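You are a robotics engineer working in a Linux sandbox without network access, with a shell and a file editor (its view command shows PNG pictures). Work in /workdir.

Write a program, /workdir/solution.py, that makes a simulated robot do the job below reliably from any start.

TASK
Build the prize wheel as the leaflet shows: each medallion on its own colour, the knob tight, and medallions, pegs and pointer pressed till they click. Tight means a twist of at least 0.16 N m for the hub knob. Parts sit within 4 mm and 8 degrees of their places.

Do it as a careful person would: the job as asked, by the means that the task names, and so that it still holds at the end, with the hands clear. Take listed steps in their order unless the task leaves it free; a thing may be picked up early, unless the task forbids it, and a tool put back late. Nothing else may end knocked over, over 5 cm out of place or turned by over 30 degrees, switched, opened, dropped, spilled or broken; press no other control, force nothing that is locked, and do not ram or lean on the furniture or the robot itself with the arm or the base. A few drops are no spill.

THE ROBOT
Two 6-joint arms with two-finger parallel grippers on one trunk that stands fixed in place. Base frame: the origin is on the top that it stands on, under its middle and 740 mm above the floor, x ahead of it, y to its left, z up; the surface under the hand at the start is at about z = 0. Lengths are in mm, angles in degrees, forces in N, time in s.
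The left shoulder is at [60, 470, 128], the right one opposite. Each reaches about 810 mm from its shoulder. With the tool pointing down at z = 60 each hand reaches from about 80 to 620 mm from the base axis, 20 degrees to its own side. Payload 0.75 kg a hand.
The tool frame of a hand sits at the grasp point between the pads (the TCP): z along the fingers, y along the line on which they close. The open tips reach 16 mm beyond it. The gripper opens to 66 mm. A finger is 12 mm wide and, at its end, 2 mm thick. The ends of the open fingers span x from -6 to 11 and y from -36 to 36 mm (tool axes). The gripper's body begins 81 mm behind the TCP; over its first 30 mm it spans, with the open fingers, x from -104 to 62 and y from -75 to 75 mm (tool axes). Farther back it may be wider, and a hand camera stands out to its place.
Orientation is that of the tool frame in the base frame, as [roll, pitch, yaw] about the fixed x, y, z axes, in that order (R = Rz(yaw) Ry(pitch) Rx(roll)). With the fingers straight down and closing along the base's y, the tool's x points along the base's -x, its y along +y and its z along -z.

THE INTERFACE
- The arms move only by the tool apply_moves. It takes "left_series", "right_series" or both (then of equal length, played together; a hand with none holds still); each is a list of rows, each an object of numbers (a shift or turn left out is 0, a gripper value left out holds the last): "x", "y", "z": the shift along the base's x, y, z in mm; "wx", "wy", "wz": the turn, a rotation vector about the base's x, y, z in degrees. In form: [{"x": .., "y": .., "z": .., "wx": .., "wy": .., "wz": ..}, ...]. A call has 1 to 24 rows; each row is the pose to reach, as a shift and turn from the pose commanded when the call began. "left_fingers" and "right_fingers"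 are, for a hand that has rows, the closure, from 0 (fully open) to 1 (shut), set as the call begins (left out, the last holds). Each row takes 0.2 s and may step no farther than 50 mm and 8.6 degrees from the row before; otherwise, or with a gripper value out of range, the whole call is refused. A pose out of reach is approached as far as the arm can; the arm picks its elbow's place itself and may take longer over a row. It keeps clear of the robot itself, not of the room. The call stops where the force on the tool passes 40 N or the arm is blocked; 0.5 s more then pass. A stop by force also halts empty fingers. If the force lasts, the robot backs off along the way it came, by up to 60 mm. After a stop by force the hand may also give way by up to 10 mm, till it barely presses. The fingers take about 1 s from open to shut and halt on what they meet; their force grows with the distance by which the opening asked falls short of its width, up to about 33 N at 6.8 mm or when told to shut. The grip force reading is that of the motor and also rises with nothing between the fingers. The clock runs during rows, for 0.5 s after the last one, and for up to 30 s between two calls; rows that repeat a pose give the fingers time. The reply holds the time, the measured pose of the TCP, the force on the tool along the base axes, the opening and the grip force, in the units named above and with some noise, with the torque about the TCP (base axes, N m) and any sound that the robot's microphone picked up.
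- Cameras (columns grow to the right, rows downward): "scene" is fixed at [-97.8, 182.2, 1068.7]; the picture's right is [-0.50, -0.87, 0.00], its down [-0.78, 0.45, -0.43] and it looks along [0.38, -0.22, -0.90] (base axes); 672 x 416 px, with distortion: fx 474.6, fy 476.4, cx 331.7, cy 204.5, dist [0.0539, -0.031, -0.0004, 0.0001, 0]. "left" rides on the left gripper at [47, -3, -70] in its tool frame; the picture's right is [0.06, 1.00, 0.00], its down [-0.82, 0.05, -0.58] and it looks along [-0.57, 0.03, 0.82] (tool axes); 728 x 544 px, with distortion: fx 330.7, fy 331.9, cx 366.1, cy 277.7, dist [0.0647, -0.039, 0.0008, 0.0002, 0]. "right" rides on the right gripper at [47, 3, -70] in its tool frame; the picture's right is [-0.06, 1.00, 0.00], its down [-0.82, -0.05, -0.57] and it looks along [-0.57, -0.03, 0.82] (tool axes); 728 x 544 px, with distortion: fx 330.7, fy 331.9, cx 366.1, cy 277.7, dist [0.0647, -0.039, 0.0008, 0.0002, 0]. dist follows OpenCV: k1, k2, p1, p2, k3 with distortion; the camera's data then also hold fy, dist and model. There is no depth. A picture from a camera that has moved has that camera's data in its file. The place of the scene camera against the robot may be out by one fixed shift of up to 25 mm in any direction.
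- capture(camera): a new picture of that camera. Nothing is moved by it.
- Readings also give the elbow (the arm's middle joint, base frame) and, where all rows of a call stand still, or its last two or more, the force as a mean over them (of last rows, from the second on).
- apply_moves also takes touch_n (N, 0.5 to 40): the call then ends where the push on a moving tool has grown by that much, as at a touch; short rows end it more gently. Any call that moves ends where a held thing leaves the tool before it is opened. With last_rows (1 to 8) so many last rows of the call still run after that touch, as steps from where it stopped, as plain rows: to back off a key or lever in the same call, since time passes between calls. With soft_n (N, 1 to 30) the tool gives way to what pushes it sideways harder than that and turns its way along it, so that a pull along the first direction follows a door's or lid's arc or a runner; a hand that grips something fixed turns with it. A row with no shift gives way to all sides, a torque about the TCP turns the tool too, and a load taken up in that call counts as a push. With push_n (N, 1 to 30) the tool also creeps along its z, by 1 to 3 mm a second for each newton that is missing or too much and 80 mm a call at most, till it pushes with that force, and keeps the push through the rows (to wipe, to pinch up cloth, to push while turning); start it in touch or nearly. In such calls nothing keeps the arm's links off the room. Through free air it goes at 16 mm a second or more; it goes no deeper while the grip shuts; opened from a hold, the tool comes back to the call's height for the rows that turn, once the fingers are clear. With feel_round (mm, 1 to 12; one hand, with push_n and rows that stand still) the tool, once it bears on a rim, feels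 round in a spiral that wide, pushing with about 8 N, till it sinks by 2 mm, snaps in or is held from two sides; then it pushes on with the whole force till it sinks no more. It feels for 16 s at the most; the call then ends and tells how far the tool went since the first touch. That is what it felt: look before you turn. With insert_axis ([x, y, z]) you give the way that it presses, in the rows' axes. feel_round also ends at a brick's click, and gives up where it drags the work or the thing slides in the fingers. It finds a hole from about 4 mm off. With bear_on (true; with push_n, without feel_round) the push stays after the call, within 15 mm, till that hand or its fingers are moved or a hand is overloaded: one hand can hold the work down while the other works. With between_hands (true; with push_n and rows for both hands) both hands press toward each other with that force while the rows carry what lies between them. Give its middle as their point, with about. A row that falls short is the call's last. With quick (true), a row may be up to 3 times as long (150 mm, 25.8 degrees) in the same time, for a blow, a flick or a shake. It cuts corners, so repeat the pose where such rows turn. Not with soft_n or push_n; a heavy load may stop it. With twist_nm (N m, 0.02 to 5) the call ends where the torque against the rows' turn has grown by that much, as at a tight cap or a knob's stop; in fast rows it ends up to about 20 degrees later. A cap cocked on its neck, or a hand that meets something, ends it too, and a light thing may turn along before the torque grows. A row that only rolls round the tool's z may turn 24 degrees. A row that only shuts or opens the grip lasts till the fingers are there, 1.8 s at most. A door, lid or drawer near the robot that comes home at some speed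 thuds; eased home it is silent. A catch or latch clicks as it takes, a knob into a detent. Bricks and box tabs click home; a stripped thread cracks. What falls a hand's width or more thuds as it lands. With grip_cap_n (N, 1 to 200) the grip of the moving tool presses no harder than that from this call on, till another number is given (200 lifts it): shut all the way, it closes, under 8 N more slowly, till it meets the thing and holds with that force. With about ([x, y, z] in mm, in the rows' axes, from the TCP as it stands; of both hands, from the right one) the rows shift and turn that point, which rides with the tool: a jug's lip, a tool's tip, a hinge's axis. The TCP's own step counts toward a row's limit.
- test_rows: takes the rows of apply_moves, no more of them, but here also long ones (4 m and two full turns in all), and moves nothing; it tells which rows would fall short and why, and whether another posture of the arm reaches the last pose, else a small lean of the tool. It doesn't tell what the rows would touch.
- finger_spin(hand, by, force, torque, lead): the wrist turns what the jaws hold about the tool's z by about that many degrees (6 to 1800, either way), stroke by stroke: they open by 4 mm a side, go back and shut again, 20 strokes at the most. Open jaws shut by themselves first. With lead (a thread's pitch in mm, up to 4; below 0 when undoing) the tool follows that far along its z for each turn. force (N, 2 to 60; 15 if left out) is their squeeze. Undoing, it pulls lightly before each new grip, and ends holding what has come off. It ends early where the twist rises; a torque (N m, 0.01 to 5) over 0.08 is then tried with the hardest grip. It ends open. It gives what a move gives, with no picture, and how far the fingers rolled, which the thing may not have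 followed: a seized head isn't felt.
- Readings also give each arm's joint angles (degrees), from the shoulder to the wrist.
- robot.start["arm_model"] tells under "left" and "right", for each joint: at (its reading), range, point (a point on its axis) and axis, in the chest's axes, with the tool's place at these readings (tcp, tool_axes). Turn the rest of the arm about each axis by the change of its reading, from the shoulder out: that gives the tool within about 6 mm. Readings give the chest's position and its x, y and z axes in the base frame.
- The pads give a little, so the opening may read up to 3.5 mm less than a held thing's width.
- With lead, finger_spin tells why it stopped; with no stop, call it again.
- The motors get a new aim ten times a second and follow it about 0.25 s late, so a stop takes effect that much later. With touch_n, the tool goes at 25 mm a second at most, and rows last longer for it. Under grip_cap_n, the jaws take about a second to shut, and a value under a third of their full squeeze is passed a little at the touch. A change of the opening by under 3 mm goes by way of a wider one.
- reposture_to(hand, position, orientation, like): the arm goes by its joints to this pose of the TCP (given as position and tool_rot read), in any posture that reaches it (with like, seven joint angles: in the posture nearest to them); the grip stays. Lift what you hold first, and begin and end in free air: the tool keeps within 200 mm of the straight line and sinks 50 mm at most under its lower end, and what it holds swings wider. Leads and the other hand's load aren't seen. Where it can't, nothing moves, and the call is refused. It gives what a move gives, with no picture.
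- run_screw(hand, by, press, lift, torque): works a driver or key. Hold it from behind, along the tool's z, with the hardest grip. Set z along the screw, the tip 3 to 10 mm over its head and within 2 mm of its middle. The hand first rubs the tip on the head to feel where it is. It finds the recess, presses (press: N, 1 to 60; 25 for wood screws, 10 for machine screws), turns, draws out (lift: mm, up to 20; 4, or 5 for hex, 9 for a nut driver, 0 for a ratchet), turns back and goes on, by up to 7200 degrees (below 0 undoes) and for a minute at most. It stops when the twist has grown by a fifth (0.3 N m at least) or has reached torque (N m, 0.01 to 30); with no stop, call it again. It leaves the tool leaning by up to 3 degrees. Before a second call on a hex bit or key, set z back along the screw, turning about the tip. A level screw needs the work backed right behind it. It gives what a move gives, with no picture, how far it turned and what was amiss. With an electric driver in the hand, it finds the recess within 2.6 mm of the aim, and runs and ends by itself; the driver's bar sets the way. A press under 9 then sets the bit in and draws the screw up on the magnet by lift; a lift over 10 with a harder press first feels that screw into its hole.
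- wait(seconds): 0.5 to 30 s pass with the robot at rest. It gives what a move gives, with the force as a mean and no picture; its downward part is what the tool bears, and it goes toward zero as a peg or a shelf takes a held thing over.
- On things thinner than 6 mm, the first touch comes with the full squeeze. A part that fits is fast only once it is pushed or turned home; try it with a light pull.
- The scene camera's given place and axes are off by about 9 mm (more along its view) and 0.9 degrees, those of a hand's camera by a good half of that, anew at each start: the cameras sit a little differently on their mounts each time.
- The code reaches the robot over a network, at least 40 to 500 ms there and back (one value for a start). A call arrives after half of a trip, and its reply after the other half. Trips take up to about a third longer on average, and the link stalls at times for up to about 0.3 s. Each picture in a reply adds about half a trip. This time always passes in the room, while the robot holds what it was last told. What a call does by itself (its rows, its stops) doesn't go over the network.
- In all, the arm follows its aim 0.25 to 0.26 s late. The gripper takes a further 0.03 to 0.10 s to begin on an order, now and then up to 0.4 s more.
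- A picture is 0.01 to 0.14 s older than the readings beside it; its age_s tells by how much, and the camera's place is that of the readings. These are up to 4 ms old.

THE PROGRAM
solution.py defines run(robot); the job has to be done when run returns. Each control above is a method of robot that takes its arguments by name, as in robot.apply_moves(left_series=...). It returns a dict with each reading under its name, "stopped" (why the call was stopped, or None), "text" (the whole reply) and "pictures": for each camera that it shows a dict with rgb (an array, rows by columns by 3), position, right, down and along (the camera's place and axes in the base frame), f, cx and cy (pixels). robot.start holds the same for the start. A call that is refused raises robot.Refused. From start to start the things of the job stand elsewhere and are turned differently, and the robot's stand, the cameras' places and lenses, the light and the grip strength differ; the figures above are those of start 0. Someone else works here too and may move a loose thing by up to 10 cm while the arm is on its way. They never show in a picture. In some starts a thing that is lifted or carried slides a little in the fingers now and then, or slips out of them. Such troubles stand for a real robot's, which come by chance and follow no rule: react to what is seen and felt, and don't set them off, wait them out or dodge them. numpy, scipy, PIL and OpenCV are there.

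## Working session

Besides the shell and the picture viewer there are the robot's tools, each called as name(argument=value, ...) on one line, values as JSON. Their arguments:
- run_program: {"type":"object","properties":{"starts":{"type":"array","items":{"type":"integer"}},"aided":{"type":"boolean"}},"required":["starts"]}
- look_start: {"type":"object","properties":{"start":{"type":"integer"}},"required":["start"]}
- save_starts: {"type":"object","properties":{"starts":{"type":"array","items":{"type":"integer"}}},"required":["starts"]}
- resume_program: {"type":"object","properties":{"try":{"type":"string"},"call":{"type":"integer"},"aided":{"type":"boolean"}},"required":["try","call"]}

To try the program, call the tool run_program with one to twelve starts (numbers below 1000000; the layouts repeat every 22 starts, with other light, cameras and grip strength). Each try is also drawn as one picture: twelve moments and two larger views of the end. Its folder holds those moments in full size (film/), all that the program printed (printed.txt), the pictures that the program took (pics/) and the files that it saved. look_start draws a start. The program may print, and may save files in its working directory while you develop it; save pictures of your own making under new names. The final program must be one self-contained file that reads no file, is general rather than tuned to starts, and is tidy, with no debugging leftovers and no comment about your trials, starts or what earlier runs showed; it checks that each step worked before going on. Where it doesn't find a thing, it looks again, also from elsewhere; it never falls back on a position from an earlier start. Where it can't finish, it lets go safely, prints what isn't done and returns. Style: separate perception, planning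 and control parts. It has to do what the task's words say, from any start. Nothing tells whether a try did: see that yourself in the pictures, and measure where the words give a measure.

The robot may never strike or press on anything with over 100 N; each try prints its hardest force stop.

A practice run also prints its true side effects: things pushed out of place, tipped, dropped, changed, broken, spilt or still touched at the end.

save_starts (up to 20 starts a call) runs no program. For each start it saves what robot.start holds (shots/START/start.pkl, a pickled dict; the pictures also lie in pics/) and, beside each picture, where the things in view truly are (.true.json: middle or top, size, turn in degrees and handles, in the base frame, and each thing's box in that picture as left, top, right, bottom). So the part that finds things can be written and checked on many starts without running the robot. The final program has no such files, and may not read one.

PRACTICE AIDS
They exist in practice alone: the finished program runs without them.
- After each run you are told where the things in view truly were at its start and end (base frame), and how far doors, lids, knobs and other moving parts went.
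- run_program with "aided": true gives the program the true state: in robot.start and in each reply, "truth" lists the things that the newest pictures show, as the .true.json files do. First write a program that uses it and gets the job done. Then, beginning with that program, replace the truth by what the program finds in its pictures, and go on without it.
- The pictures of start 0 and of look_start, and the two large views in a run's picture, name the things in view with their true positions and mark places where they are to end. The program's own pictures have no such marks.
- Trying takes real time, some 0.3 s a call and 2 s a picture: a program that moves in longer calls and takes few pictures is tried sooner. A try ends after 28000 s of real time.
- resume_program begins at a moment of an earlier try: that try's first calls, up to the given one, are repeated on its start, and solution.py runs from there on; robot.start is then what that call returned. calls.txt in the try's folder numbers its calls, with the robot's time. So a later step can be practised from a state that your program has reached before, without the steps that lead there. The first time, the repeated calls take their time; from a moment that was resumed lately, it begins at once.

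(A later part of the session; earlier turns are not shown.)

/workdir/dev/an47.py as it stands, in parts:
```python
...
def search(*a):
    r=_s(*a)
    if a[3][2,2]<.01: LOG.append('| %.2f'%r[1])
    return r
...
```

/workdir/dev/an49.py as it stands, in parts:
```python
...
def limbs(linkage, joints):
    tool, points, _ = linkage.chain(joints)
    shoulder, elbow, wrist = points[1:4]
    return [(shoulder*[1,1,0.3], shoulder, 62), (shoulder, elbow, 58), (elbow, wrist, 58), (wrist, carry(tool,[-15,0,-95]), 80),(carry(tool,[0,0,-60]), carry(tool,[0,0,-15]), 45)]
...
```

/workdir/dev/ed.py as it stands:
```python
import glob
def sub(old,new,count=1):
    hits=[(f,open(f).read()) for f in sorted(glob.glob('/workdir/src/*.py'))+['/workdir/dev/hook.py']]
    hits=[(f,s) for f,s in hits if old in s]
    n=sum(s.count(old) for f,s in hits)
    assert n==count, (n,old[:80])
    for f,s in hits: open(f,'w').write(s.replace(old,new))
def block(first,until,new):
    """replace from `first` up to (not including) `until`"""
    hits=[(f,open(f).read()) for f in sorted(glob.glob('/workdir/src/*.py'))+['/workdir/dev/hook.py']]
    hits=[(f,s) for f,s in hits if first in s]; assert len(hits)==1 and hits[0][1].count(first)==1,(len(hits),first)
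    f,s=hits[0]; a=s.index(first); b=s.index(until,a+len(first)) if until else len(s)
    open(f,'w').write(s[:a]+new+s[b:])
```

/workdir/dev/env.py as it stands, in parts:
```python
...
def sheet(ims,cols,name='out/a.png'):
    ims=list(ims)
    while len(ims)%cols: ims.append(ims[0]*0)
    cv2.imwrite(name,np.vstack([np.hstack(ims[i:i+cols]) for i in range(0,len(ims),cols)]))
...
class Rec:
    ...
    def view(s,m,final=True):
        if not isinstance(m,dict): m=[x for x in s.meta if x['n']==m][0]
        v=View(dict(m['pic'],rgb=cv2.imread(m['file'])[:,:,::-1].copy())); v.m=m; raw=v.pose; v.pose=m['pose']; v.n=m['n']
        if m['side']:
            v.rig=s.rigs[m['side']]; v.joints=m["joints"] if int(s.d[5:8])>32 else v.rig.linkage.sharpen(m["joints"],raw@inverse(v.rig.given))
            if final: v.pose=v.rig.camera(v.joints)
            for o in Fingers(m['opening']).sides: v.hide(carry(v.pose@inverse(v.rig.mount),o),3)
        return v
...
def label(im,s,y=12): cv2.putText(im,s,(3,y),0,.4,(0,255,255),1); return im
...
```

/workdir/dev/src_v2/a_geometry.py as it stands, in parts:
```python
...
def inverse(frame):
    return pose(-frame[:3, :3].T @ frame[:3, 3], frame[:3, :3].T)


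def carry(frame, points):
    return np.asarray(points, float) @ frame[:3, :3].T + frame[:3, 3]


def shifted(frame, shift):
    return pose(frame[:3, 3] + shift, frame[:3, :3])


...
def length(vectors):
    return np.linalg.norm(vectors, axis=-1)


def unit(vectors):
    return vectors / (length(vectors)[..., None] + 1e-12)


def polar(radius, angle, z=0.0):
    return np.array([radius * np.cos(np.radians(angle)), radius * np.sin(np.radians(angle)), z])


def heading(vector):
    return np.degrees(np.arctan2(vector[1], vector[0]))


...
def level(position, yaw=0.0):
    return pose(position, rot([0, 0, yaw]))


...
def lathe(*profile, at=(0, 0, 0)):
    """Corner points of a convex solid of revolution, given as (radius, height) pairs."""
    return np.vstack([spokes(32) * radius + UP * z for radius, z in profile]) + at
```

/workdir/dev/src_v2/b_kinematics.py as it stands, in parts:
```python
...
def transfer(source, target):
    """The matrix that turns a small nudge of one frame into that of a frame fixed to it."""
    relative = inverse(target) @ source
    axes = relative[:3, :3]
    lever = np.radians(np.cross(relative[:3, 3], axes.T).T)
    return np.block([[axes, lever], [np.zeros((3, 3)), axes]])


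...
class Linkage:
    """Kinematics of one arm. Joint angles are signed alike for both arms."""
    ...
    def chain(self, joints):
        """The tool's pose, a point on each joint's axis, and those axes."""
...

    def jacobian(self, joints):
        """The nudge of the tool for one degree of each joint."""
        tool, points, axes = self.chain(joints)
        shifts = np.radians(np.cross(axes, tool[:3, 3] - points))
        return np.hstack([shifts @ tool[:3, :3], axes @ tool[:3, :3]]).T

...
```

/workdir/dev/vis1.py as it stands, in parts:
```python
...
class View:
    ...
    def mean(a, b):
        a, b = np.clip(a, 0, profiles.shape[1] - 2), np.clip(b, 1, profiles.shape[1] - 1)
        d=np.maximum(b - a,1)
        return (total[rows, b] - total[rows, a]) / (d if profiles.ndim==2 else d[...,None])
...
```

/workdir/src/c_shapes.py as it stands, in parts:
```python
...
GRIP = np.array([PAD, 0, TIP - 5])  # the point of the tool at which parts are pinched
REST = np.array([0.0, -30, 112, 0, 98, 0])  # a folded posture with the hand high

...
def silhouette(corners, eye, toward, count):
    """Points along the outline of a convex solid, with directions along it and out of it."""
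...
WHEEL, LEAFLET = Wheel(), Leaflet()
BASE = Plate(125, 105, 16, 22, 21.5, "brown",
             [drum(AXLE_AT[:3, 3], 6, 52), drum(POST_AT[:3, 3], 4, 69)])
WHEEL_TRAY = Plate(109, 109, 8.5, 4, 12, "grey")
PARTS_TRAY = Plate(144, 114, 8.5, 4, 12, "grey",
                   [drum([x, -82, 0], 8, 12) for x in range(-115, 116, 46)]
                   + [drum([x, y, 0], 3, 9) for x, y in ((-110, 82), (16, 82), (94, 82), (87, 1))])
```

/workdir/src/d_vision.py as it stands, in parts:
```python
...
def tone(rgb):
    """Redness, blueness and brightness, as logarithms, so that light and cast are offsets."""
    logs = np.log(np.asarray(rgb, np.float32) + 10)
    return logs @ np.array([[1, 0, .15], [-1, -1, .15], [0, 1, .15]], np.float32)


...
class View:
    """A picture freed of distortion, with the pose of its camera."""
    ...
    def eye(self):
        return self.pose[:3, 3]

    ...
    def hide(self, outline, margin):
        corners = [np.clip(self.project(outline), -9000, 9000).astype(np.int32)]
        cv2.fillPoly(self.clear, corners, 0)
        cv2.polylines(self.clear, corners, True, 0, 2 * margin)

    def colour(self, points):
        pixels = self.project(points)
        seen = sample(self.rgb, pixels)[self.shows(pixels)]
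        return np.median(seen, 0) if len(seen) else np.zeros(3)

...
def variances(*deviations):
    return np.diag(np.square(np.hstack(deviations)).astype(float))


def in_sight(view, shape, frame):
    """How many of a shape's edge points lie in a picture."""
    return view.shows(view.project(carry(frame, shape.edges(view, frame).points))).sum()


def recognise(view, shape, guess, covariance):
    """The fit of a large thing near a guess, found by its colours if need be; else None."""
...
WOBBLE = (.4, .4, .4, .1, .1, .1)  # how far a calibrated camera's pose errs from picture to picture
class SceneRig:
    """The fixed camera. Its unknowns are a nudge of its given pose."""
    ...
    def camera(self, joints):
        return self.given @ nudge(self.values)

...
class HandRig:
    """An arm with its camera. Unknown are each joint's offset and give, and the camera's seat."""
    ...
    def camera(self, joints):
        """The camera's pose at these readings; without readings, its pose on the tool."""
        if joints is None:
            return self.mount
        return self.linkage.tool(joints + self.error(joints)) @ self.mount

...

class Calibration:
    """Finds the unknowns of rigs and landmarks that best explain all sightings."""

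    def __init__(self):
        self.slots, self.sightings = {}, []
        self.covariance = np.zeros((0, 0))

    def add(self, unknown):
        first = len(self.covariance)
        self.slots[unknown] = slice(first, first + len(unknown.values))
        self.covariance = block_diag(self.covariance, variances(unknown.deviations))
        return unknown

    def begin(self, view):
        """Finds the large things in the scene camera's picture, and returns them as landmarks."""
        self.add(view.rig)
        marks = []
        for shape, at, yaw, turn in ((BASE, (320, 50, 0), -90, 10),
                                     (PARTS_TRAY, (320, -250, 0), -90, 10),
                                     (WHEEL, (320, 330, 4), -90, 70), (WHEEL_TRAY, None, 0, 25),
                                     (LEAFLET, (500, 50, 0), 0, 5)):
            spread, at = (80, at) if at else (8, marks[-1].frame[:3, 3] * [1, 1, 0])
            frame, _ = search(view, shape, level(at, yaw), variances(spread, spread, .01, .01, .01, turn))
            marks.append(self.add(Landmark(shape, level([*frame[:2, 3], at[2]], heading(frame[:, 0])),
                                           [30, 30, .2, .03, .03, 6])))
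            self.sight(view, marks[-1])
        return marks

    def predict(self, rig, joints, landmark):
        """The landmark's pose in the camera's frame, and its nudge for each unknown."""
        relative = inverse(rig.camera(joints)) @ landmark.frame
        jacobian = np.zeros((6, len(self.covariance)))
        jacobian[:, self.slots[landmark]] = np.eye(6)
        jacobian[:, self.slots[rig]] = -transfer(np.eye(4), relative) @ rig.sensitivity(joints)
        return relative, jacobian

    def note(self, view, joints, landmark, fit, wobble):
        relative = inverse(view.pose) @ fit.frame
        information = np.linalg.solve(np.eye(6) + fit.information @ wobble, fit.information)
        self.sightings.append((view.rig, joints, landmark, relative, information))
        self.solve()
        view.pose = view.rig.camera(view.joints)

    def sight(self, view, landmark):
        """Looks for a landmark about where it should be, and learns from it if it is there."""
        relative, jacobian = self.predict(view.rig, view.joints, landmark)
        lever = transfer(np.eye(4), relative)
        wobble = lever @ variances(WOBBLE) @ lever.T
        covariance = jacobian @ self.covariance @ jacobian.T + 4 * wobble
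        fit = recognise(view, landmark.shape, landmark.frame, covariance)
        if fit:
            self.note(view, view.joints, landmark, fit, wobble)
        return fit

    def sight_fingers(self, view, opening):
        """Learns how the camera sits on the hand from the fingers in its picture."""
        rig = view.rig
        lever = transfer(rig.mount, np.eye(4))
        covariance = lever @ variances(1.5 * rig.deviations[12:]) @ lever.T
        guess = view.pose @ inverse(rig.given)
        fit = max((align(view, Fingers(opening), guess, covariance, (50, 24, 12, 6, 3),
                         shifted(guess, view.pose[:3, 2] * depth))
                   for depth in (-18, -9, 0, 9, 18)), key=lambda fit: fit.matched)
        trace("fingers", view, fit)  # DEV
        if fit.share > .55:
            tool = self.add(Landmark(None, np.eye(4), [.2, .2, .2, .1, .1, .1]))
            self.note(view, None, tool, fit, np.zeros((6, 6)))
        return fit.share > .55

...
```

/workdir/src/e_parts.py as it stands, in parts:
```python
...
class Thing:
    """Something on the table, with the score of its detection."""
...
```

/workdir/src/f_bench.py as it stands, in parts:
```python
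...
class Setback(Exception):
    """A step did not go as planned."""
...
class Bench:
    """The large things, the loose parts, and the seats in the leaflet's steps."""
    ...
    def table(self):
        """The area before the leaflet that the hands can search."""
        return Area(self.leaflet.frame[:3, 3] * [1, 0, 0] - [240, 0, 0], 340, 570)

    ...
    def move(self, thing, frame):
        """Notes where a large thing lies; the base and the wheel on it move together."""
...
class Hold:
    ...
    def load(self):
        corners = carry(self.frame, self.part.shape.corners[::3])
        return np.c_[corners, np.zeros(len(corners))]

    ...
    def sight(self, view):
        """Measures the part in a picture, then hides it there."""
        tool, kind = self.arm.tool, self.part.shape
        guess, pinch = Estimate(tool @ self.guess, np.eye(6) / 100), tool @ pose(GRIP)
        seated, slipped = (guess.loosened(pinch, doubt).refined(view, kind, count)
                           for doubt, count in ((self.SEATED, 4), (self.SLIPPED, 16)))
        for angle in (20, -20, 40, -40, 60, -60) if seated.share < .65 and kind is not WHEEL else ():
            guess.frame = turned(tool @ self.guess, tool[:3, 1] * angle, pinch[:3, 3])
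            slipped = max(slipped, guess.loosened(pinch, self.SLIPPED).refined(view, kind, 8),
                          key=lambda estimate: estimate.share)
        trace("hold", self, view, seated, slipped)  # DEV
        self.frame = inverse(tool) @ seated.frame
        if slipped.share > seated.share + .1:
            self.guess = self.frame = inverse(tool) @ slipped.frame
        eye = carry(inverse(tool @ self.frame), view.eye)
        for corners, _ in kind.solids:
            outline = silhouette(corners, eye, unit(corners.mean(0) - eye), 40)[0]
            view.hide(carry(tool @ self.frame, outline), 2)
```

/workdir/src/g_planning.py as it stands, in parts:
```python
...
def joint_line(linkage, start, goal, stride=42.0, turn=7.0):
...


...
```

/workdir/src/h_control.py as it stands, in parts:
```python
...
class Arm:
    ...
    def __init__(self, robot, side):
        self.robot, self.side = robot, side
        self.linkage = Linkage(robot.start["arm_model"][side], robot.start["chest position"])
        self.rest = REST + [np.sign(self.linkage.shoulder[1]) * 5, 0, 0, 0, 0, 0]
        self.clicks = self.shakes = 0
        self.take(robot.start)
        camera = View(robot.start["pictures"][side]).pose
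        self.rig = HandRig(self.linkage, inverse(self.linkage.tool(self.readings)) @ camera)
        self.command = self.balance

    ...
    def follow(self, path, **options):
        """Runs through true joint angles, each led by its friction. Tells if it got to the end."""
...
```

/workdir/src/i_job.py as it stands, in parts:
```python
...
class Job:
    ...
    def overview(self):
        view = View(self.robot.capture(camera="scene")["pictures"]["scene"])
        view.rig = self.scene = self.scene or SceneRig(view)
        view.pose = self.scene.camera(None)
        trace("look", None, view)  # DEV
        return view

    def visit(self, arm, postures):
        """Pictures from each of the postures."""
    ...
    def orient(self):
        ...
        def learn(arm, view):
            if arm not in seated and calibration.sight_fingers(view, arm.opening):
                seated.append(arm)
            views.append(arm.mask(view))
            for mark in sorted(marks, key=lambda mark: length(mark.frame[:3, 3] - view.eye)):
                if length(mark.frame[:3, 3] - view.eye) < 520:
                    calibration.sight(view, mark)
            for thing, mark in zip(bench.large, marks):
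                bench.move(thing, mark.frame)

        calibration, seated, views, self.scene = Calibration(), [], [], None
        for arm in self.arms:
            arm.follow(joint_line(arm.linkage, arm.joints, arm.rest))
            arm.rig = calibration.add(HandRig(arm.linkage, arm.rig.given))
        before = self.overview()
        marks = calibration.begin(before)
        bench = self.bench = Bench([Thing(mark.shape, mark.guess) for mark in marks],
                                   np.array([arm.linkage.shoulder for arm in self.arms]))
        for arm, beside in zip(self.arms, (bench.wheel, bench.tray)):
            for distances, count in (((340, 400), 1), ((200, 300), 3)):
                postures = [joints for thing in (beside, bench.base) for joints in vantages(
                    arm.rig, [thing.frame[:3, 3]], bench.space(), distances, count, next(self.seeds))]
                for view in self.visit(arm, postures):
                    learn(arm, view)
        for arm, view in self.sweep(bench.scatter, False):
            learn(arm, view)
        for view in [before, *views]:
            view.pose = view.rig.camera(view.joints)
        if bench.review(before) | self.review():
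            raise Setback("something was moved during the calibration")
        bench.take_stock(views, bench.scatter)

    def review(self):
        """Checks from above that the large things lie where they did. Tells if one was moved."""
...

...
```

View /workdir/out/a.png

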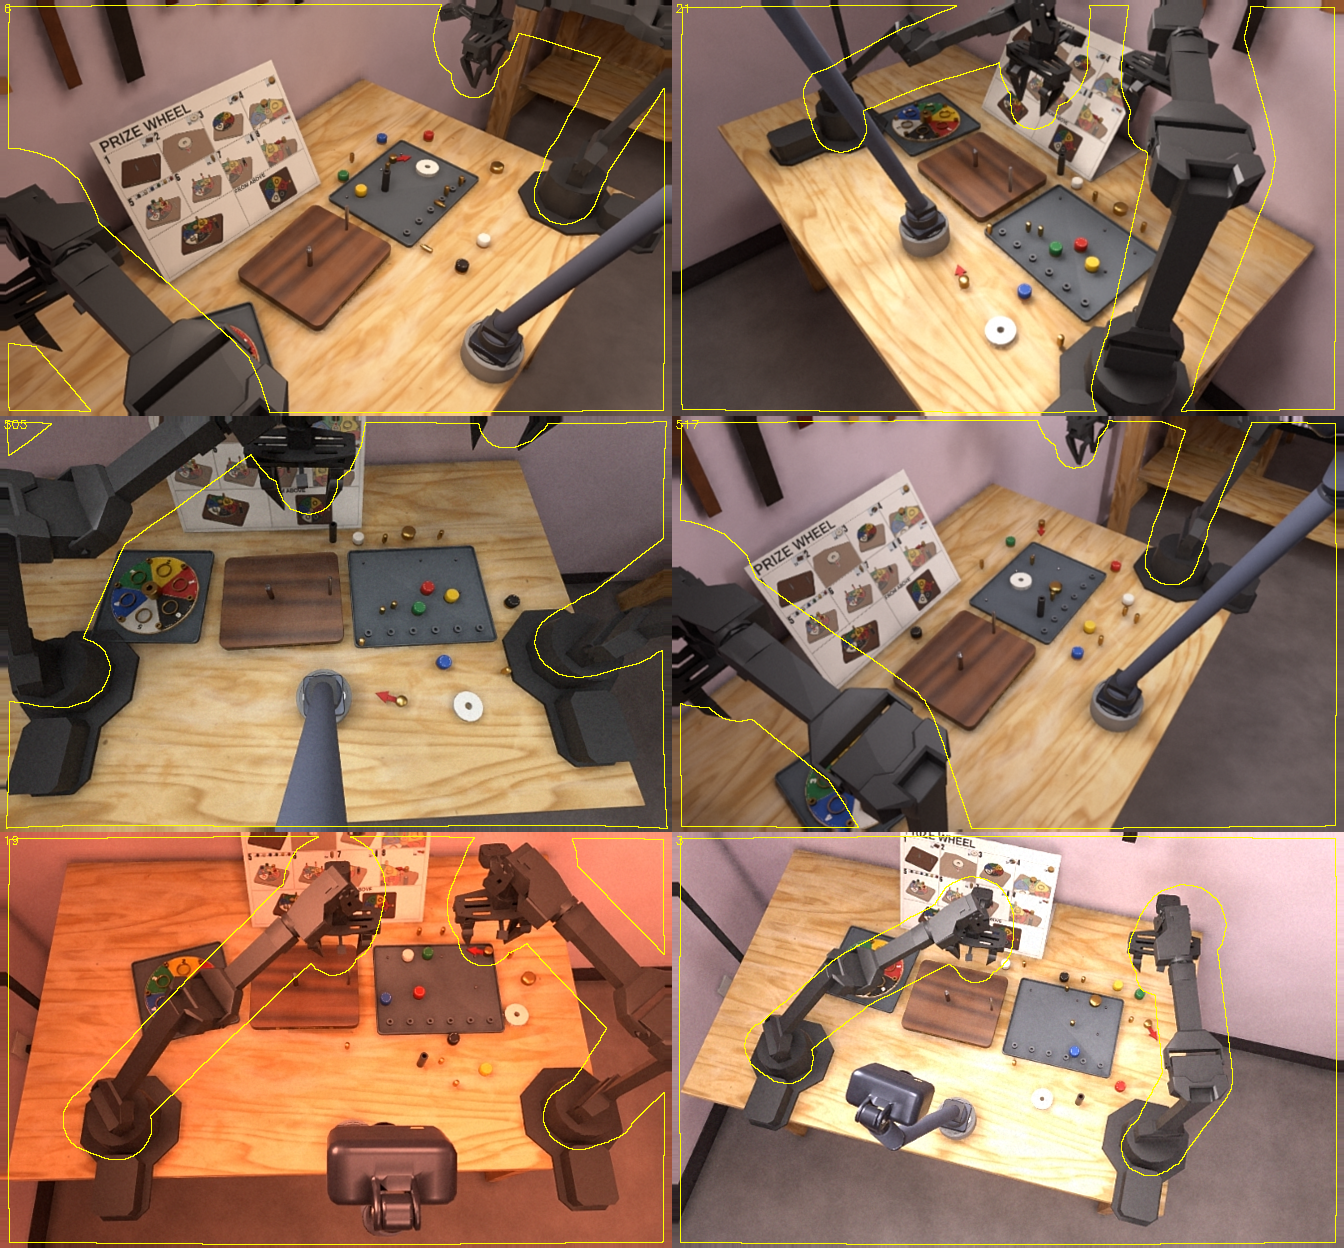

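```bash
cd /workdir; cp -r src /tmp/src_before_ctx; cat > /tmp/e.py <<'EOF'
exec(open('dev/ed.py').read())
sub('''    def jacobian(self, joints):
        """The nudge of the tool for one degree''','''    def limbs(self, joints):
        """Corner points of solids about the upper arm, the forearm and the hand."""
        tool, points, _ = self.chain(joints)
        ends = [*points[1:4], carry(tool, [-10, 0, -60])]
        ball = lathe(*(polar(1, angle)[:2] for angle in range(-90, 91, 30)))
        return [np.vstack([a + radius * ball, b + radius * ball])
                for a, b, radius in zip(ends, ends[1:], (42, 50, 72))]

    def jacobian(self, joints):
        """The nudge of the tool for one degree''')
sub('''    def colour(self, points):''','''    def hide_solid(self, corners):
        self.hide(silhouette(corners, self.eye, unit(corners.mean(0) - self.eye), 40)[0], 2)

    def colour(self, points):''')
block('''        eye = carry(inverse(tool @ self.frame), view.eye)
        for corners, _ in kind.solids:''',None,'''        for corners, _ in kind.solids:
            view.hide_solid(carry(tool @ self.frame, corners))
''')
sub('REST = np.array([0.0, -30, 112, 0, 98, 0])','REST = np.array([0.0, -37, 119, 0, 98, 0])')
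sub('self.rest = REST + [np.sign(self.linkage.shoulder[1]) * 5, 0, 0, 0, 0, 0]','self.rest = REST + np.sign(self.linkage.shoulder[1]) * np.array([18, 0, 0, 0, 0, 18])')
sub('''        view.pose = self.scene.camera(None)
''','''        view.pose = self.scene.camera(None)
        for arm in self.arms:
            for limb in arm.linkage.limbs(arm.joints):
                view.hide_solid(limb)
''')
sub('''class Calibration:
''','''class Piece(Landmark):
    """A large thing on the table. Till it is found, it is sought about a place near a neighbour."""

    def __init__(self, shape, neighbour, place, yaw, spread, turn):
        super().__init__(shape, level(place, yaw), [30, 30, .2, .03, .03, 6])
        self.neighbour, self.place, self.found = neighbour, self.guess, False
        self.spread = variances(spread, spread, 0, 0, 0, turn)

    def spot(self, view, doubt):
        """Takes as its guess the pose at which a picture shows its colours. Tells if there is one."""
        frame, score = search(view, self.shape, self.guess, self.spread + doubt)
        trace("spot", type(self.shape).__name__, round(score, 2), in_sight(view, self.shape, frame))  # DEV
        shown = score > .52 and in_sight(view, self.shape, frame) > 60
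        if shown:
            self.guess = level([*frame[:2, 3], self.guess[2, 3]], heading(frame[:, 0]))
        return shown

    def expect(self):
        if self.neighbour and not self.found:
            self.guess = shifted(self.place, self.neighbour.frame[:3, 3] * [1, 1, 0])


def layout():
    """The base before the robot, the trays to its right and left, and the leaflet behind it."""
    base = Piece(BASE, None, (320, 50, 0), -90, 80, 10)
    wheel = Piece(WHEEL, base, (0, 300, 4), -90, 40, 70)
    return [base, Piece(PARTS_TRAY, base, (0, -300, 0), -90, 40, 10), wheel,
            Piece(WHEEL_TRAY, wheel, (0, 0, 0), 0, 8, 25), Piece(LEAFLET, base, (180, 0, 0), 0, 40, 5)]


class Calibration:
''')
block('''    def begin(self, view):''','''    def predict(self''','')
sub('''        self.covariance = np.zeros((0, 0))
''','''        self.covariance = np.zeros((0, 0))
        self.pieces = [self.add(piece) for piece in layout()]
''')
block('''    def sight(self, view, landmark):''','''    def sight_fingers''','''    def sight(self, view, piece):
        """Looks for a piece about where it should be, and learns from it if it is there."""
        def doubts():
            relative, jacobian = self.predict(view.rig, view.joints, piece)
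            lever = transfer(np.eye(4), relative)
            return jacobian @ self.covariance @ jacobian.T, lever @ variances(WOBBLE) @ lever.T

        if piece.found or piece.spot(view, sum(doubts()) - variances(piece.deviations)):
            covariance, wobble = doubts()
            fit = recognise(view, piece.shape, piece.frame, covariance + 4 * wobble)
            if fit:
                piece.found = True
                self.note(view, view.joints, piece, fit, wobble)

    def sight_pieces(self, view, reach=np.inf):
        """Learns from the known pieces within reach, nearest first, and then seeks the others."""
        def distance(piece):
            return length(piece.frame[:3, 3] - view.eye)

        for piece in sorted(self.pieces, key=lambda piece: distance(piece) if piece.found else np.inf):
            piece.expect()
            if distance(piece) < reach and (piece.shape is not WHEEL_TRAY or piece.neighbour.found):
                self.sight(view, piece)

''')
block('''            for mark in sorted(marks, key''','''        for arm, beside in zip(self.arms''','''            calibration.sight_pieces(view, 520)
            for thing, piece in zip(bench.large, calibration.pieces):
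                bench.move(thing, piece.frame)

        calibration, seated, views, self.scene = Calibration(), [], [], None
        for arm in self.arms:
            arm.follow(joint_line(arm.linkage, arm.joints, arm.rest))
            arm.rig = calibration.add(HandRig(arm.linkage, arm.rig.given))
        before = self.overview()
        calibration.add(before.rig)
        calibration.sight_pieces(before)
        bench = self.bench = Bench([Thing(piece.shape, piece.guess) for piece in calibration.pieces],
                                   np.array([arm.linkage.shoulder for arm in self.arms]))
''')
sub('''        if bench.review(before) | self.review():
''','''        if not all(piece.found for piece in calibration.pieces):
            raise Setback("not all of the kit is to be seen")
        if bench.review(before) | self.review():
''')
EOF
python3 /tmp/e.py
cat > dev/an50.py <<'EOF'
exec(open('dev/env.py').read())
LOG=[]
def trace(tag,*a):
    if tag=='sight': LOG.append('%.2f'%a[2].share)
    if tag=='spot': LOG.append('| %.2f %d'%a[1:])
for d in sorted(glob.glob('shots/*'))[int(sys.argv[1])::2]:
    T={t['name']:t for t in json.load(open(d+'/pics/000_scene.true.json'))['things']}; LOG.clear()
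    b=np.array(T['wheel base']['centre']); w=np.array(T['prize wheel']['centre'])
    st=pickle.load(open(d+'/start.pkl','rb')); v=View(st['pictures']['scene']); v.rig=SceneRig(v); eye=v.eye.round()
    for side in ('left','right'):
        L=Linkage(st['arm_model'][side],st['chest position']); q=np.array(st[side+'_joint angles'])[L.MOVING]*L.signs
        for l in L.limbs(q): v.hide_solid(l)
    C=Calibration(); C.add(v.rig); C.sight_pieces(v); P=[m.frame[:3,3] for m in C.pieces]
    print(d[6:],''.join('-+'[p.found] for p in C.pieces),[round(length(x[:2])) for x in (P[0]-b,P[1]-b+[0,299,0],P[2]-w,P[3]-w,P[4]-b-[183,10,0])],' '.join(LOG))
EOF
python3 dev/an50.py 0 > /tmp/a0 & python3 dev/an50.py 1 > /tmp/a1; wait; cat /tmp/a0 /tmp/a1
```

```text
0 +++++ [15, 23, 13, 12, 22] | 0.95 200 0.76 | 0.94 200 0.84 | 0.90 454 0.37 | 0.68 200 0.84 | 0.88 200 0.63
10 ++--+ [23, 20, 30, 30, 21] | 0.91 120 0.73 | 0.92 137 0.83 | 0.85 275 0.28 | 0.86 149 0.59
12 ++--+ [11, 15, 50, 50, 5] | 0.93 140 0.65 | 0.90 121 0.79 | 0.43 27 | 0.79 93 0.68
14 +++++ [32, 35, 34, 32, 17] | 0.94 200 0.71 | 0.90 200 0.79 | 0.91 457 0.40 | 0.65 200 0.85 | 0.88 115 0.70
16 ++--+ [27, 21, 29, 29, 77] | 0.90 128 0.72 | 0.92 200 0.83 | 0.45 30 | 0.78 129 0.62
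18 +++++ [32, 28, 31, 32, 50] | 0.78 102 0.65 | 0.91 150 0.80 | 0.89 424 0.42 | 0.61 133 0.83 | 0.86 163 0.61
2 +++++ [23, 31, 29, 28, 54] | 0.92 154 0.64 | 0.92 191 0.76 | 0.71 107 0.38 | 0.69 99 0.80 | 0.78 81 0.62
21 +++-+ [33, 31, 33, 34, 43] | 0.82 200 0.78 | 0.81 167 0.83 | 0.66 435 0.36 | 0.30 200 | 0.76 119 0.62
4 +++++ [16, 16, 17, 16, 7] | 0.95 200 0.79 | 0.91 185 0.83 | 0.90 452 0.39 | 0.65 200 0.84 | 0.86 133 0.65
500 ++++- [15, 18, 17, 16, 9] | 0.93 127 0.60 | 0.92 200 0.84 | 0.77 225 0.35 | 0.69 108 0.81 | 0.76 58
502 +++++ [14, 18, 13, 12, 27] | 0.95 200 0.73 | 0.92 184 0.84 | 0.90 449 0.39 | 0.67 200 0.84 | 0.88 133 0.65
504 +++++ [24, 21, 23, 24, 19] | 0.86 82 0.67 | 0.94 147 0.82 | 0.90 423 0.37 | 0.59 139 0.75 | 0.87 163 0.56
506 +++++ [15, 14, 14, 15, 27] | 0.84 89 0.67 | 0.94 163 0.83 | 0.90 441 0.35 | 0.62 145 0.84 | 0.87 190 0.63
508 +++++ [12, 24, 12, 11, 49] | 0.94 200 0.66 | 0.92 200 0.77 | 0.90 458 0.39 | 0.67 200 0.84 | 0.88 125 0.67
510 +++++ [35, 33, 32, 33, 42] | 0.94 200 0.72 | 0.90 187 0.85 | 0.91 459 0.41 | 0.67 200 0.84 | 0.88 150 0.62
512 +++++ [14, 12, 16, 15, 10] | 0.89 100 0.69 | 0.87 141 0.84 | 0.91 458 0.35 | 0.58 162 0.82 | 0.86 181 0.58
514 +++++ [23, 24, 24, 24, 52] | 0.95 200 0.70 | 0.92 200 0.85 | 0.90 460 0.38 | 0.66 188 0.82 | 0.86 170 0.69
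516 ++--+ [32, 32, 39, 39, 34] | 0.91 141 0.67 | 0.92 190 0.85 | 0.78 172 0.26 | 0.83 77 0.70
518 ++--+ [25, 26, 37, 37, 27] | 0.92 139 0.69 | 0.91 137 0.81 | 0.61 67 0.29 | 0.81 102 0.71
6 ++--+ [14, 21, 12, 12, 21] | 0.94 200 0.82 | 0.82 200 0.83 | 0.33 52 | 0.88 200 0.57
8 +++++ [40, 42, 43, 42, 56] | 0.95 200 0.74 | 0.93 200 0.84 | 0.89 451 0.39 | 0.63 200 0.84 | 0.85 144 0.65
1 ++--+ [11, 17, 15, 15, 22] | 0.93 137 0.66 | 0.92 154 0.83 | 0.52 41 | 0.82 103 0.67
11 +++++ [30, 28, 29, 28, 26] | 0.95 200 0.70 | 0.94 200 0.85 | 0.91 455 0.39 | 0.67 200 0.84 | 0.88 137 0.68
13 +++++ [16, 17, 17, 16, 36] | 0.94 200 0.70 | 0.93 200 0.85 | 0.91 452 0.38 | 0.61 200 0.74 | 0.87 130 0.66
15 +++++ [20, 17, 20, 19, 11] | 0.95 200 0.71 | 0.93 200 0.83 | 0.90 456 0.41 | 0.67 200 0.84 | 0.89 200 0.68
17 +++++ [14, 12, 16, 16, 30] | 0.94 200 0.74 | 0.90 200 0.84 | 0.90 453 0.38 | 0.67 200 0.84 | 0.87 200 0.60
19 +---+ [11, 14, 21, 21, 98] | 0.85 107 0.70 | 0.28 173 | 0.45 250 | 0.69 73 0.68
20 +++++ [17, 15, 14, 15, 12] | 0.95 200 0.75 | 0.95 173 0.83 | 0.90 457 0.38 | 0.66 200 0.84 | 0.83 200 0.68
3 ++--+ [22, 27, 56, 56, 33] | 0.93 148 0.76 | 0.90 200 0.84 | 0.39 47 | 0.81 130 0.62
5 ++--+ [13, 12, 3, 3, 8] | 0.93 131 0.69 | 0.91 161 0.84 | 0.75 145 0.30 | 0.81 139 0.67
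501 ++--+ [26, 26, 65, 65, 57] | 0.92 145 0.74 | 0.91 200 0.83 | 0.42 24 | 0.81 166 0.63
503 ++--+ [15, 9, 16, 16, 89] | 0.89 82 0.71 | 0.90 148 0.79 | 0.73 388 0.24 | 0.83 156 0.62
505 +++-+ [7, 17, 8, 10, 19] | 0.93 200 0.76 | 0.88 200 0.84 | 0.80 442 0.38 | 0.52 200 | 0.71 99 0.61
507 ++--+ [10, 13, 6, 6, 19] | 0.93 149 0.75 | 0.90 102 0.83 | 0.44 116 | 0.74 66 0.61
509 ++--+ [8, 12, 62, 62, 19] | 0.94 148 0.71 | 0.92 200 0.84 | 0.43 55 | 0.79 150 0.59
511 ++--+ [11, 15, 11, 11, 28] | 0.92 107 0.75 | 0.93 190 0.83 | 0.70 295 0.27 | 0.79 131 0.49
513 +++++ [16, 19, 20, 19, 25] | 0.86 91 0.72 | 0.92 145 0.81 | 0.89 459 0.36 | 0.56 153 0.78 | 0.85 167 0.55
515 +++++ [2, 8, 2, 2, 16] | 0.85 88 0.65 | 0.92 130 0.82 | 0.90 455 0.33 | 0.62 155 0.83 | 0.84 122 0.71
517 ++--+ [8, 14, 9, 9, 20] | 0.92 192 0.77 | 0.91 200 0.85 | 0.66 138 0.26 | 0.82 154 0.51
519 +++++ [26, 24, 21, 23, 15] | 0.95 200 0.68 | 0.93 200 0.85 | 0.91 456 0.39 | 0.61 200 0.75 | 0.87 174 0.68
7 +++++ [44, 44, 46, 46, 56] | 0.95 200 0.79 | 0.92 161 0.82 | 0.90 455 0.38 | 0.66 200 0.84 | 0.87 200 0.62
9 ++--+ [22, 25, 23, 23, 36] | 0.93 141 0.73 | 0.95 172 0.83 | 0.70 110 0.28 | 0.82 163 0.54
```

```bash
cd /workdir; cat > dev/an51.py <<'EOF'
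exec(open('dev/env.py').read())
PAL=np.uint8([(0,0,0),(150,200,230),(128,128,128),(30,60,120),(0,140,180),(0,0,255),(0,255,255),(0,200,0),(255,0,0),(255,255,255),(50,50,50)])
ims=[]
for s in [19,503,21]:
    st=pickle.load(open('shots/%d/start.pkl'%s,'rb')); v=View(st['pictures']['scene'])
    ims+=[v.rgb[:,:,::-1].copy(),PAL[v.labels]]; print(s,v.wood,[View(st['pictures'][k]).wood for k in('left','right')])
sheet(ims,2)
W=[]
for d in sorted(glob.glob('shots/*')):
    st=pickle.load(open(d+'/start.pkl','rb')); W.append([View(st['pictures'][k]).wood for k in('scene','left','right')])
W=np.array(W); print(np.percentile(W,[0,5,50,95,100],axis=0).transpose(1,0,2))
EOF
python3 dev/an51.py
```

```text
19 [ 0.4  -0.57  2.3 ] [array([ 0.21, -0.35,  2.2 ]), array([ 0.21, -0.35,  2.33])]
503 [ 0.21 -0.32  2.28] [array([ 0.21, -0.33,  2.29]), array([ 0.22, -0.36,  2.28])]
21 [ 0.21 -0.33  2.35] [array([ 0.26, -0.37,  2.24]), array([ 0.28, -0.39,  2.22])]
[[[ 0.12 -0.57  2.2 ]
  [ 0.18 -0.41  2.23]
  [ 0.23 -0.36  2.28]
  [ 0.31 -0.31  2.36]
  [ 0.4  -0.29  2.37]]

 [[ 0.15 -0.43  2.12]
  [ 0.18 -0.43  2.14]
  [ 0.24 -0.36  2.22]
  [ 0.32 -0.32  2.29]
  [ 0.33 -0.28  2.42]]

 [[ 0.11 -0.44  2.18]
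  [ 0.15 -0.42  2.24]
  [ 0.22 -0.36  2.3 ]
  [ 0.29 -0.29  2.36]
  [ 0.31 -0.24  2.39]]]
```

View /workdir/out/a.png

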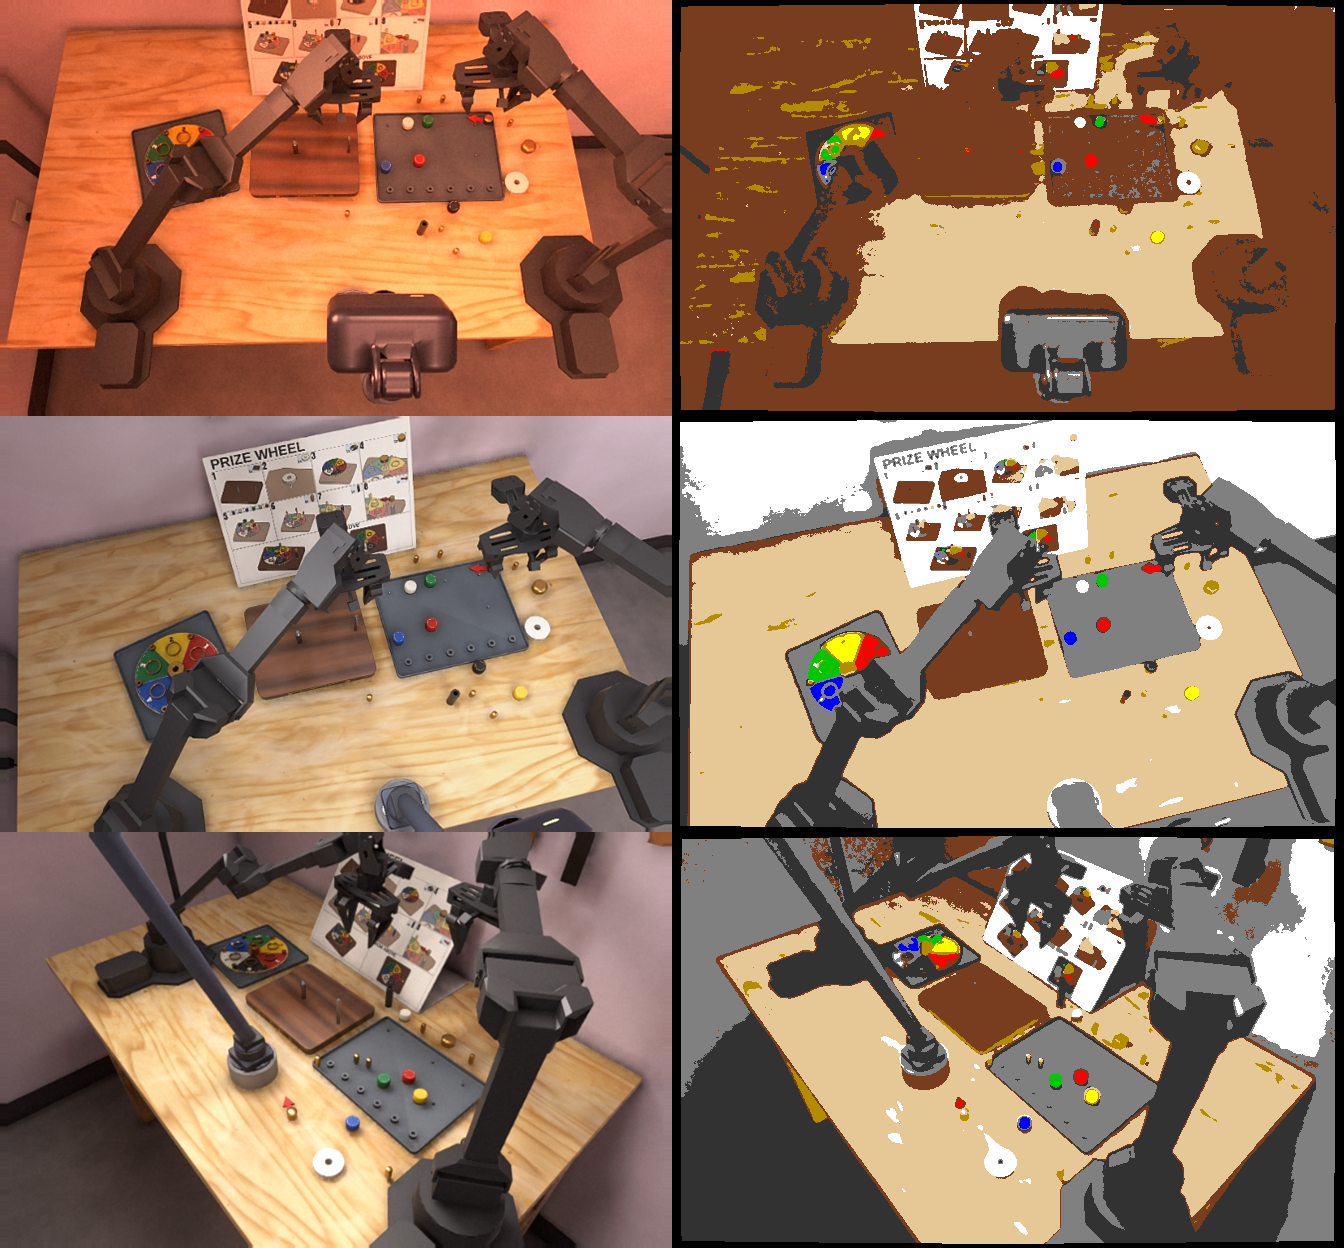

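save_starts(starts=[520,521,522,523,524,525,526,527,528,529,530,531,532,533,534,535,536,537,538,539])

```text
shots/520: start.pkl, pics/000_scene.true.json, pics/000_right.true.json, pics/000_left.true.json
shots/521: start.pkl, pics/000_scene.true.json, pics/000_right.true.json, pics/000_left.true.json
shots/522: start.pkl, pics/000_scene.true.json, pics/000_right.true.json, pics/000_left.true.json
shots/523: start.pkl, pics/000_scene.true.json, pics/000_right.true.json, pics/000_left.true.json
shots/524: start.pkl, pics/000_scene.true.json, pics/000_right.true.json, pics/000_left.true.json
shots/525: start.pkl, pics/000_scene.true.json, pics/000_right.true.json, pics/000_left.true.json
shots/526: start.pkl, pics/000_scene.true.json, pics/000_right.true.json, pics/000_left.true.json
shots/527: start.pkl, pics/000_scene.true.json, pics/000_right.true.json, pics/000_left.true.json
shots/528: start.pkl, pics/000_scene.true.json, pics/000_right.true.json, pics/000_left.true.json
shots/529: start.pkl, pics/000_scene.true.json, pics/000_right.true.json, pics/000_left.true.json
shots/530: start.pkl, pics/000_scene.true.json, pics/000_right.true.json, pics/000_left.true.json
shots/531: start.pkl, pics/000_scene.true.json, pics/000_right.true.json, pics/000_left.true.json
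shots/532: start.pkl, pics/000_scene.true.json, pics/000_right.true.json, pics/000_left.true.json
shots/533: start.pkl, pics/000_scene.true.json, pics/000_right.true.json, pics/000_left.true.json
shots/534: start.pkl, pics/000_scene.true.json, pics/000_right.true.json, pics/000_left.true.json
shots/535: start.pkl, pics/000_scene.true.json, pics/000_right.true.json, pics/000_left.true.json
shots/536: start.pkl, pics/000_scene.true.json, pics/000_right.true.json, pics/000_left.true.json
shots/537: start.pkl, pics/000_scene.true.json, pics/000_right.true.json, pics/000_left.true.json
shots/538: start.pkl, pics/000_scene.true.json, pics/000_right.true.json, pics/000_left.true.json
shots/539: start.pkl, pics/000_scene.true.json, pics/000_right.true.json, pics/000_left.true.json
```

save_starts(starts=[540,541,542,543,544,545,546,547,548,549,550,551,552,553,554,555,556,557,558,559])

```text
shots/540: start.pkl, pics/000_scene.true.json, pics/000_right.true.json, pics/000_left.true.json
shots/541: start.pkl, pics/000_scene.true.json, pics/000_right.true.json, pics/000_left.true.json
shots/542: start.pkl, pics/000_scene.true.json, pics/000_right.true.json, pics/000_left.true.json
shots/543: start.pkl, pics/000_scene.true.json, pics/000_right.true.json, pics/000_left.true.json
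shots/544: start.pkl, pics/000_scene.true.json, pics/000_right.true.json, pics/000_left.true.json
shots/545: start.pkl, pics/000_scene.true.json, pics/000_right.true.json, pics/000_left.true.json
shots/546: start.pkl, pics/000_scene.true.json, pics/000_right.true.json, pics/000_left.true.json
shots/547: start.pkl, pics/000_scene.true.json, pics/000_right.true.json, pics/000_left.true.json
shots/548: start.pkl, pics/000_scene.true.json, pics/000_right.true.json, pics/000_left.true.json
shots/549: start.pkl, pics/000_scene.true.json, pics/000_right.true.json, pics/000_left.true.json
shots/550: start.pkl, pics/000_scene.true.json, pics/000_right.true.json, pics/000_left.true.json
shots/551: start.pkl, pics/000_scene.true.json, pics/000_right.true.json, pics/000_left.true.json
shots/552: start.pkl, pics/000_scene.true.json, pics/000_right.true.json, pics/000_left.true.json
shots/553: start.pkl, pics/000_scene.true.json, pics/000_right.true.json, pics/000_left.true.json
shots/554: start.pkl, pics/000_scene.true.json, pics/000_right.true.json, pics/000_left.true.json
shots/555: start.pkl, pics/000_scene.true.json, pics/000_right.true.json, pics/000_left.true.json
shots/556: start.pkl, pics/000_scene.true.json, pics/000_right.true.json, pics/000_left.true.json
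shots/557: start.pkl, pics/000_scene.true.json, pics/000_right.true.json, pics/000_left.true.json
shots/558: start.pkl, pics/000_scene.true.json, pics/000_right.true.json, pics/000_left.true.json
shots/559: start.pkl, pics/000_scene.true.json, pics/000_right.true.json, pics/000_left.true.json
```

save_starts(starts=[560,561,562,563,564,565,566,567,568,569,570,571,572,573,574,575,576,577,578,579])

```text
shots/560: start.pkl, pics/000_scene.true.json, pics/000_right.true.json, pics/000_left.true.json
shots/561: start.pkl, pics/000_scene.true.json, pics/000_right.true.json, pics/000_left.true.json
shots/562: start.pkl, pics/000_scene.true.json, pics/000_right.true.json, pics/000_left.true.json
shots/563: start.pkl, pics/000_scene.true.json, pics/000_right.true.json, pics/000_left.true.json
shots/564: start.pkl, pics/000_scene.true.json, pics/000_right.true.json, pics/000_left.true.json
shots/565: start.pkl, pics/000_scene.true.json, pics/000_right.true.json, pics/000_left.true.json
shots/566: start.pkl, pics/000_scene.true.json, pics/000_right.true.json, pics/000_left.true.json
shots/567: start.pkl, pics/000_scene.true.json, pics/000_right.true.json, pics/000_left.true.json
shots/568: start.pkl, pics/000_scene.true.json, pics/000_right.true.json, pics/000_left.true.json
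shots/569: start.pkl, pics/000_scene.true.json, pics/000_right.true.json, pics/000_left.true.json
shots/570: start.pkl, pics/000_scene.true.json, pics/000_right.true.json, pics/000_left.true.json
shots/571: start.pkl, pics/000_scene.true.json, pics/000_right.true.json, pics/000_left.true.json
shots/572: start.pkl, pics/000_scene.true.json, pics/000_right.true.json, pics/000_left.true.json
shots/573: start.pkl, pics/000_scene.true.json, pics/000_right.true.json, pics/000_left.true.json
shots/574: start.pkl, pics/000_scene.true.json, pics/000_right.true.json, pics/000_left.true.json
shots/575: start.pkl, pics/000_scene.true.json, pics/000_right.true.json, pics/000_left.true.json
shots/576: start.pkl, pics/000_scene.true.json, pics/000_right.true.json, pics/000_left.true.json
shots/577: start.pkl, pics/000_scene.true.json, pics/000_right.true.json, pics/000_left.true.json
shots/578: start.pkl, pics/000_scene.true.json, pics/000_right.true.json, pics/000_left.true.json
shots/579: start.pkl, pics/000_scene.true.json, pics/000_right.true.json, pics/000_left.true.json
```

```bash
cd /workdir; cat > dev/an52.py <<'EOF'
exec(open('dev/env.py').read())
W=[];N=[];I={}
for d in sorted(glob.glob('shots/*')):
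    st=pickle.load(open(d+'/start.pkl','rb'))
    for k in ('scene','left','right'):
        v=View(st['pictures'][k]); t=tone(cv2.blur(v.rgb,(3,3))[::3,::3]).reshape(-1,3); dark=np.median(t[t[:,2]<np.percentile(t[:,2],15)],0)
        g=st['pictures'][k]['rgb'].astype(np.float32)[...,1]; noise=np.median(np.abs(g-cv2.medianBlur(g,3)))+np.mean(np.minimum(np.abs(g-cv2.medianBlur(g,3)),6)); 
        sharp=np.percentile(np.abs(cv2.Sobel(g,-1,1,0)),99.7)/np.percentile(np.abs(cv2.Sobel(cv2.GaussianBlur(g,(0,0),2),-1,1,0)),99.7)
        W.append([*dark,(v.rgb.max(-1)>252).mean(),noise,sharp]); N.append(d[6:]+k[0]); I[N[-1]]=v.rgb
W=np.array(W); N=np.array(N); pick=[]
for grp,m in (('scene',np.arange(len(W))%3==0),('hand',np.arange(len(W))%3>0)):
  for j,name in enumerate('red blue bright sat noise sharp'.split()):
    o=np.argsort(W[m,j]); print(grp,name,[(n,round(float(x),2)) for n,x in zip(N[m][o[:3]].tolist(),W[m,j][o[:3]])],np.median(W[m,j]).round(2),[(n,round(float(x),2)) for n,x in zip(N[m][o[-4:]].tolist(),W[m,j][o[-4:]])])
    pick+=[N[m][o[0]]]*(j not in(3,4))+[N[m][o[-1]]]*(j!=5)
pick=list(dict.fromkeys(pick))
sheet([label(cv2.resize(I[n][:,:,::-1],(364,272),interpolation=cv2.INTER_AREA),n) for n in pick],4)
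EOF
python3 dev/an52.py
```

```text
scene red [('510s', 0.0), ('527s', 0.0), ('567s', 0.02)] 0.11 [('565s', 0.2), ('513s', 0.22), ('6s', 0.24), ('19s', 0.57)]
scene blue [('19s', -0.29), ('6s', -0.12), ('562s', -0.12)] -0.04 [('564s', 0.02), ('535s', 0.02), ('504s', 0.04), ('541s', 0.05)]
scene bright [('526s', 1.57), ('505s', 1.68), ('21s', 1.69)] 1.84 [('566s', 1.96), ('504s', 1.97), ('544s', 1.98), ('3s', 2.02)]
scene sat [('12s', 0.0), ('513s', 0.0), ('526s', 0.0)] 0.0 [('547s', 0.17), ('562s', 0.21), ('516s', 0.22), ('19s', 0.23)]
scene noise [('544s', 0.63), ('515s', 0.66), ('573s', 0.66)] 1.97 [('548s', 2.57), ('3s', 2.61), ('566s', 2.62), ('577s', 2.74)]
scene sharp [('21s', 2.16), ('557s', 2.28), ('527s', 2.28)] 2.67 [('511s', 3.15), ('15s', 3.16), ('18s', 3.18), ('521s', 3.18)]
hand red [('517r', 0.03), ('9r', 0.06), ('566r', 0.08)] 0.17 [('0l', 0.27), ('6r', 0.27), ('1l', 0.27), ('516l', 0.29)]
hand blue [('12l', -0.19), ('516l', -0.18), ('518l', -0.18)] -0.07 [('541r', 0.02), ('564r', 0.03), ('504r', 0.06), ('517r', 0.08)]
hand bright [('508l', 1.42), ('574l', 1.46), ('507r', 1.47)] 1.63 [('504r', 1.78), ('572r', 1.78), ('504l', 1.79), ('544r', 1.8)]
hand sat [('10l', 0.0), ('14r', 0.0), ('2l', 0.0)] 0.0 [('544r', 0.25), ('504l', 0.26), ('554l', 0.29), ('559r', 0.32)]
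hand noise [('541r', 0.37), ('570r', 0.37), ('518r', 0.37)] 1.75 [('551l', 2.41), ('550r', 2.47), ('537l', 2.5), ('515l', 2.59)]
hand sharp [('7r', 1.71), ('6r', 1.71), ('517r', 1.73)] 2.17 [('19l', 2.71), ('527l', 2.75), ('540l', 2.75), ('558l', 2.77)]
```

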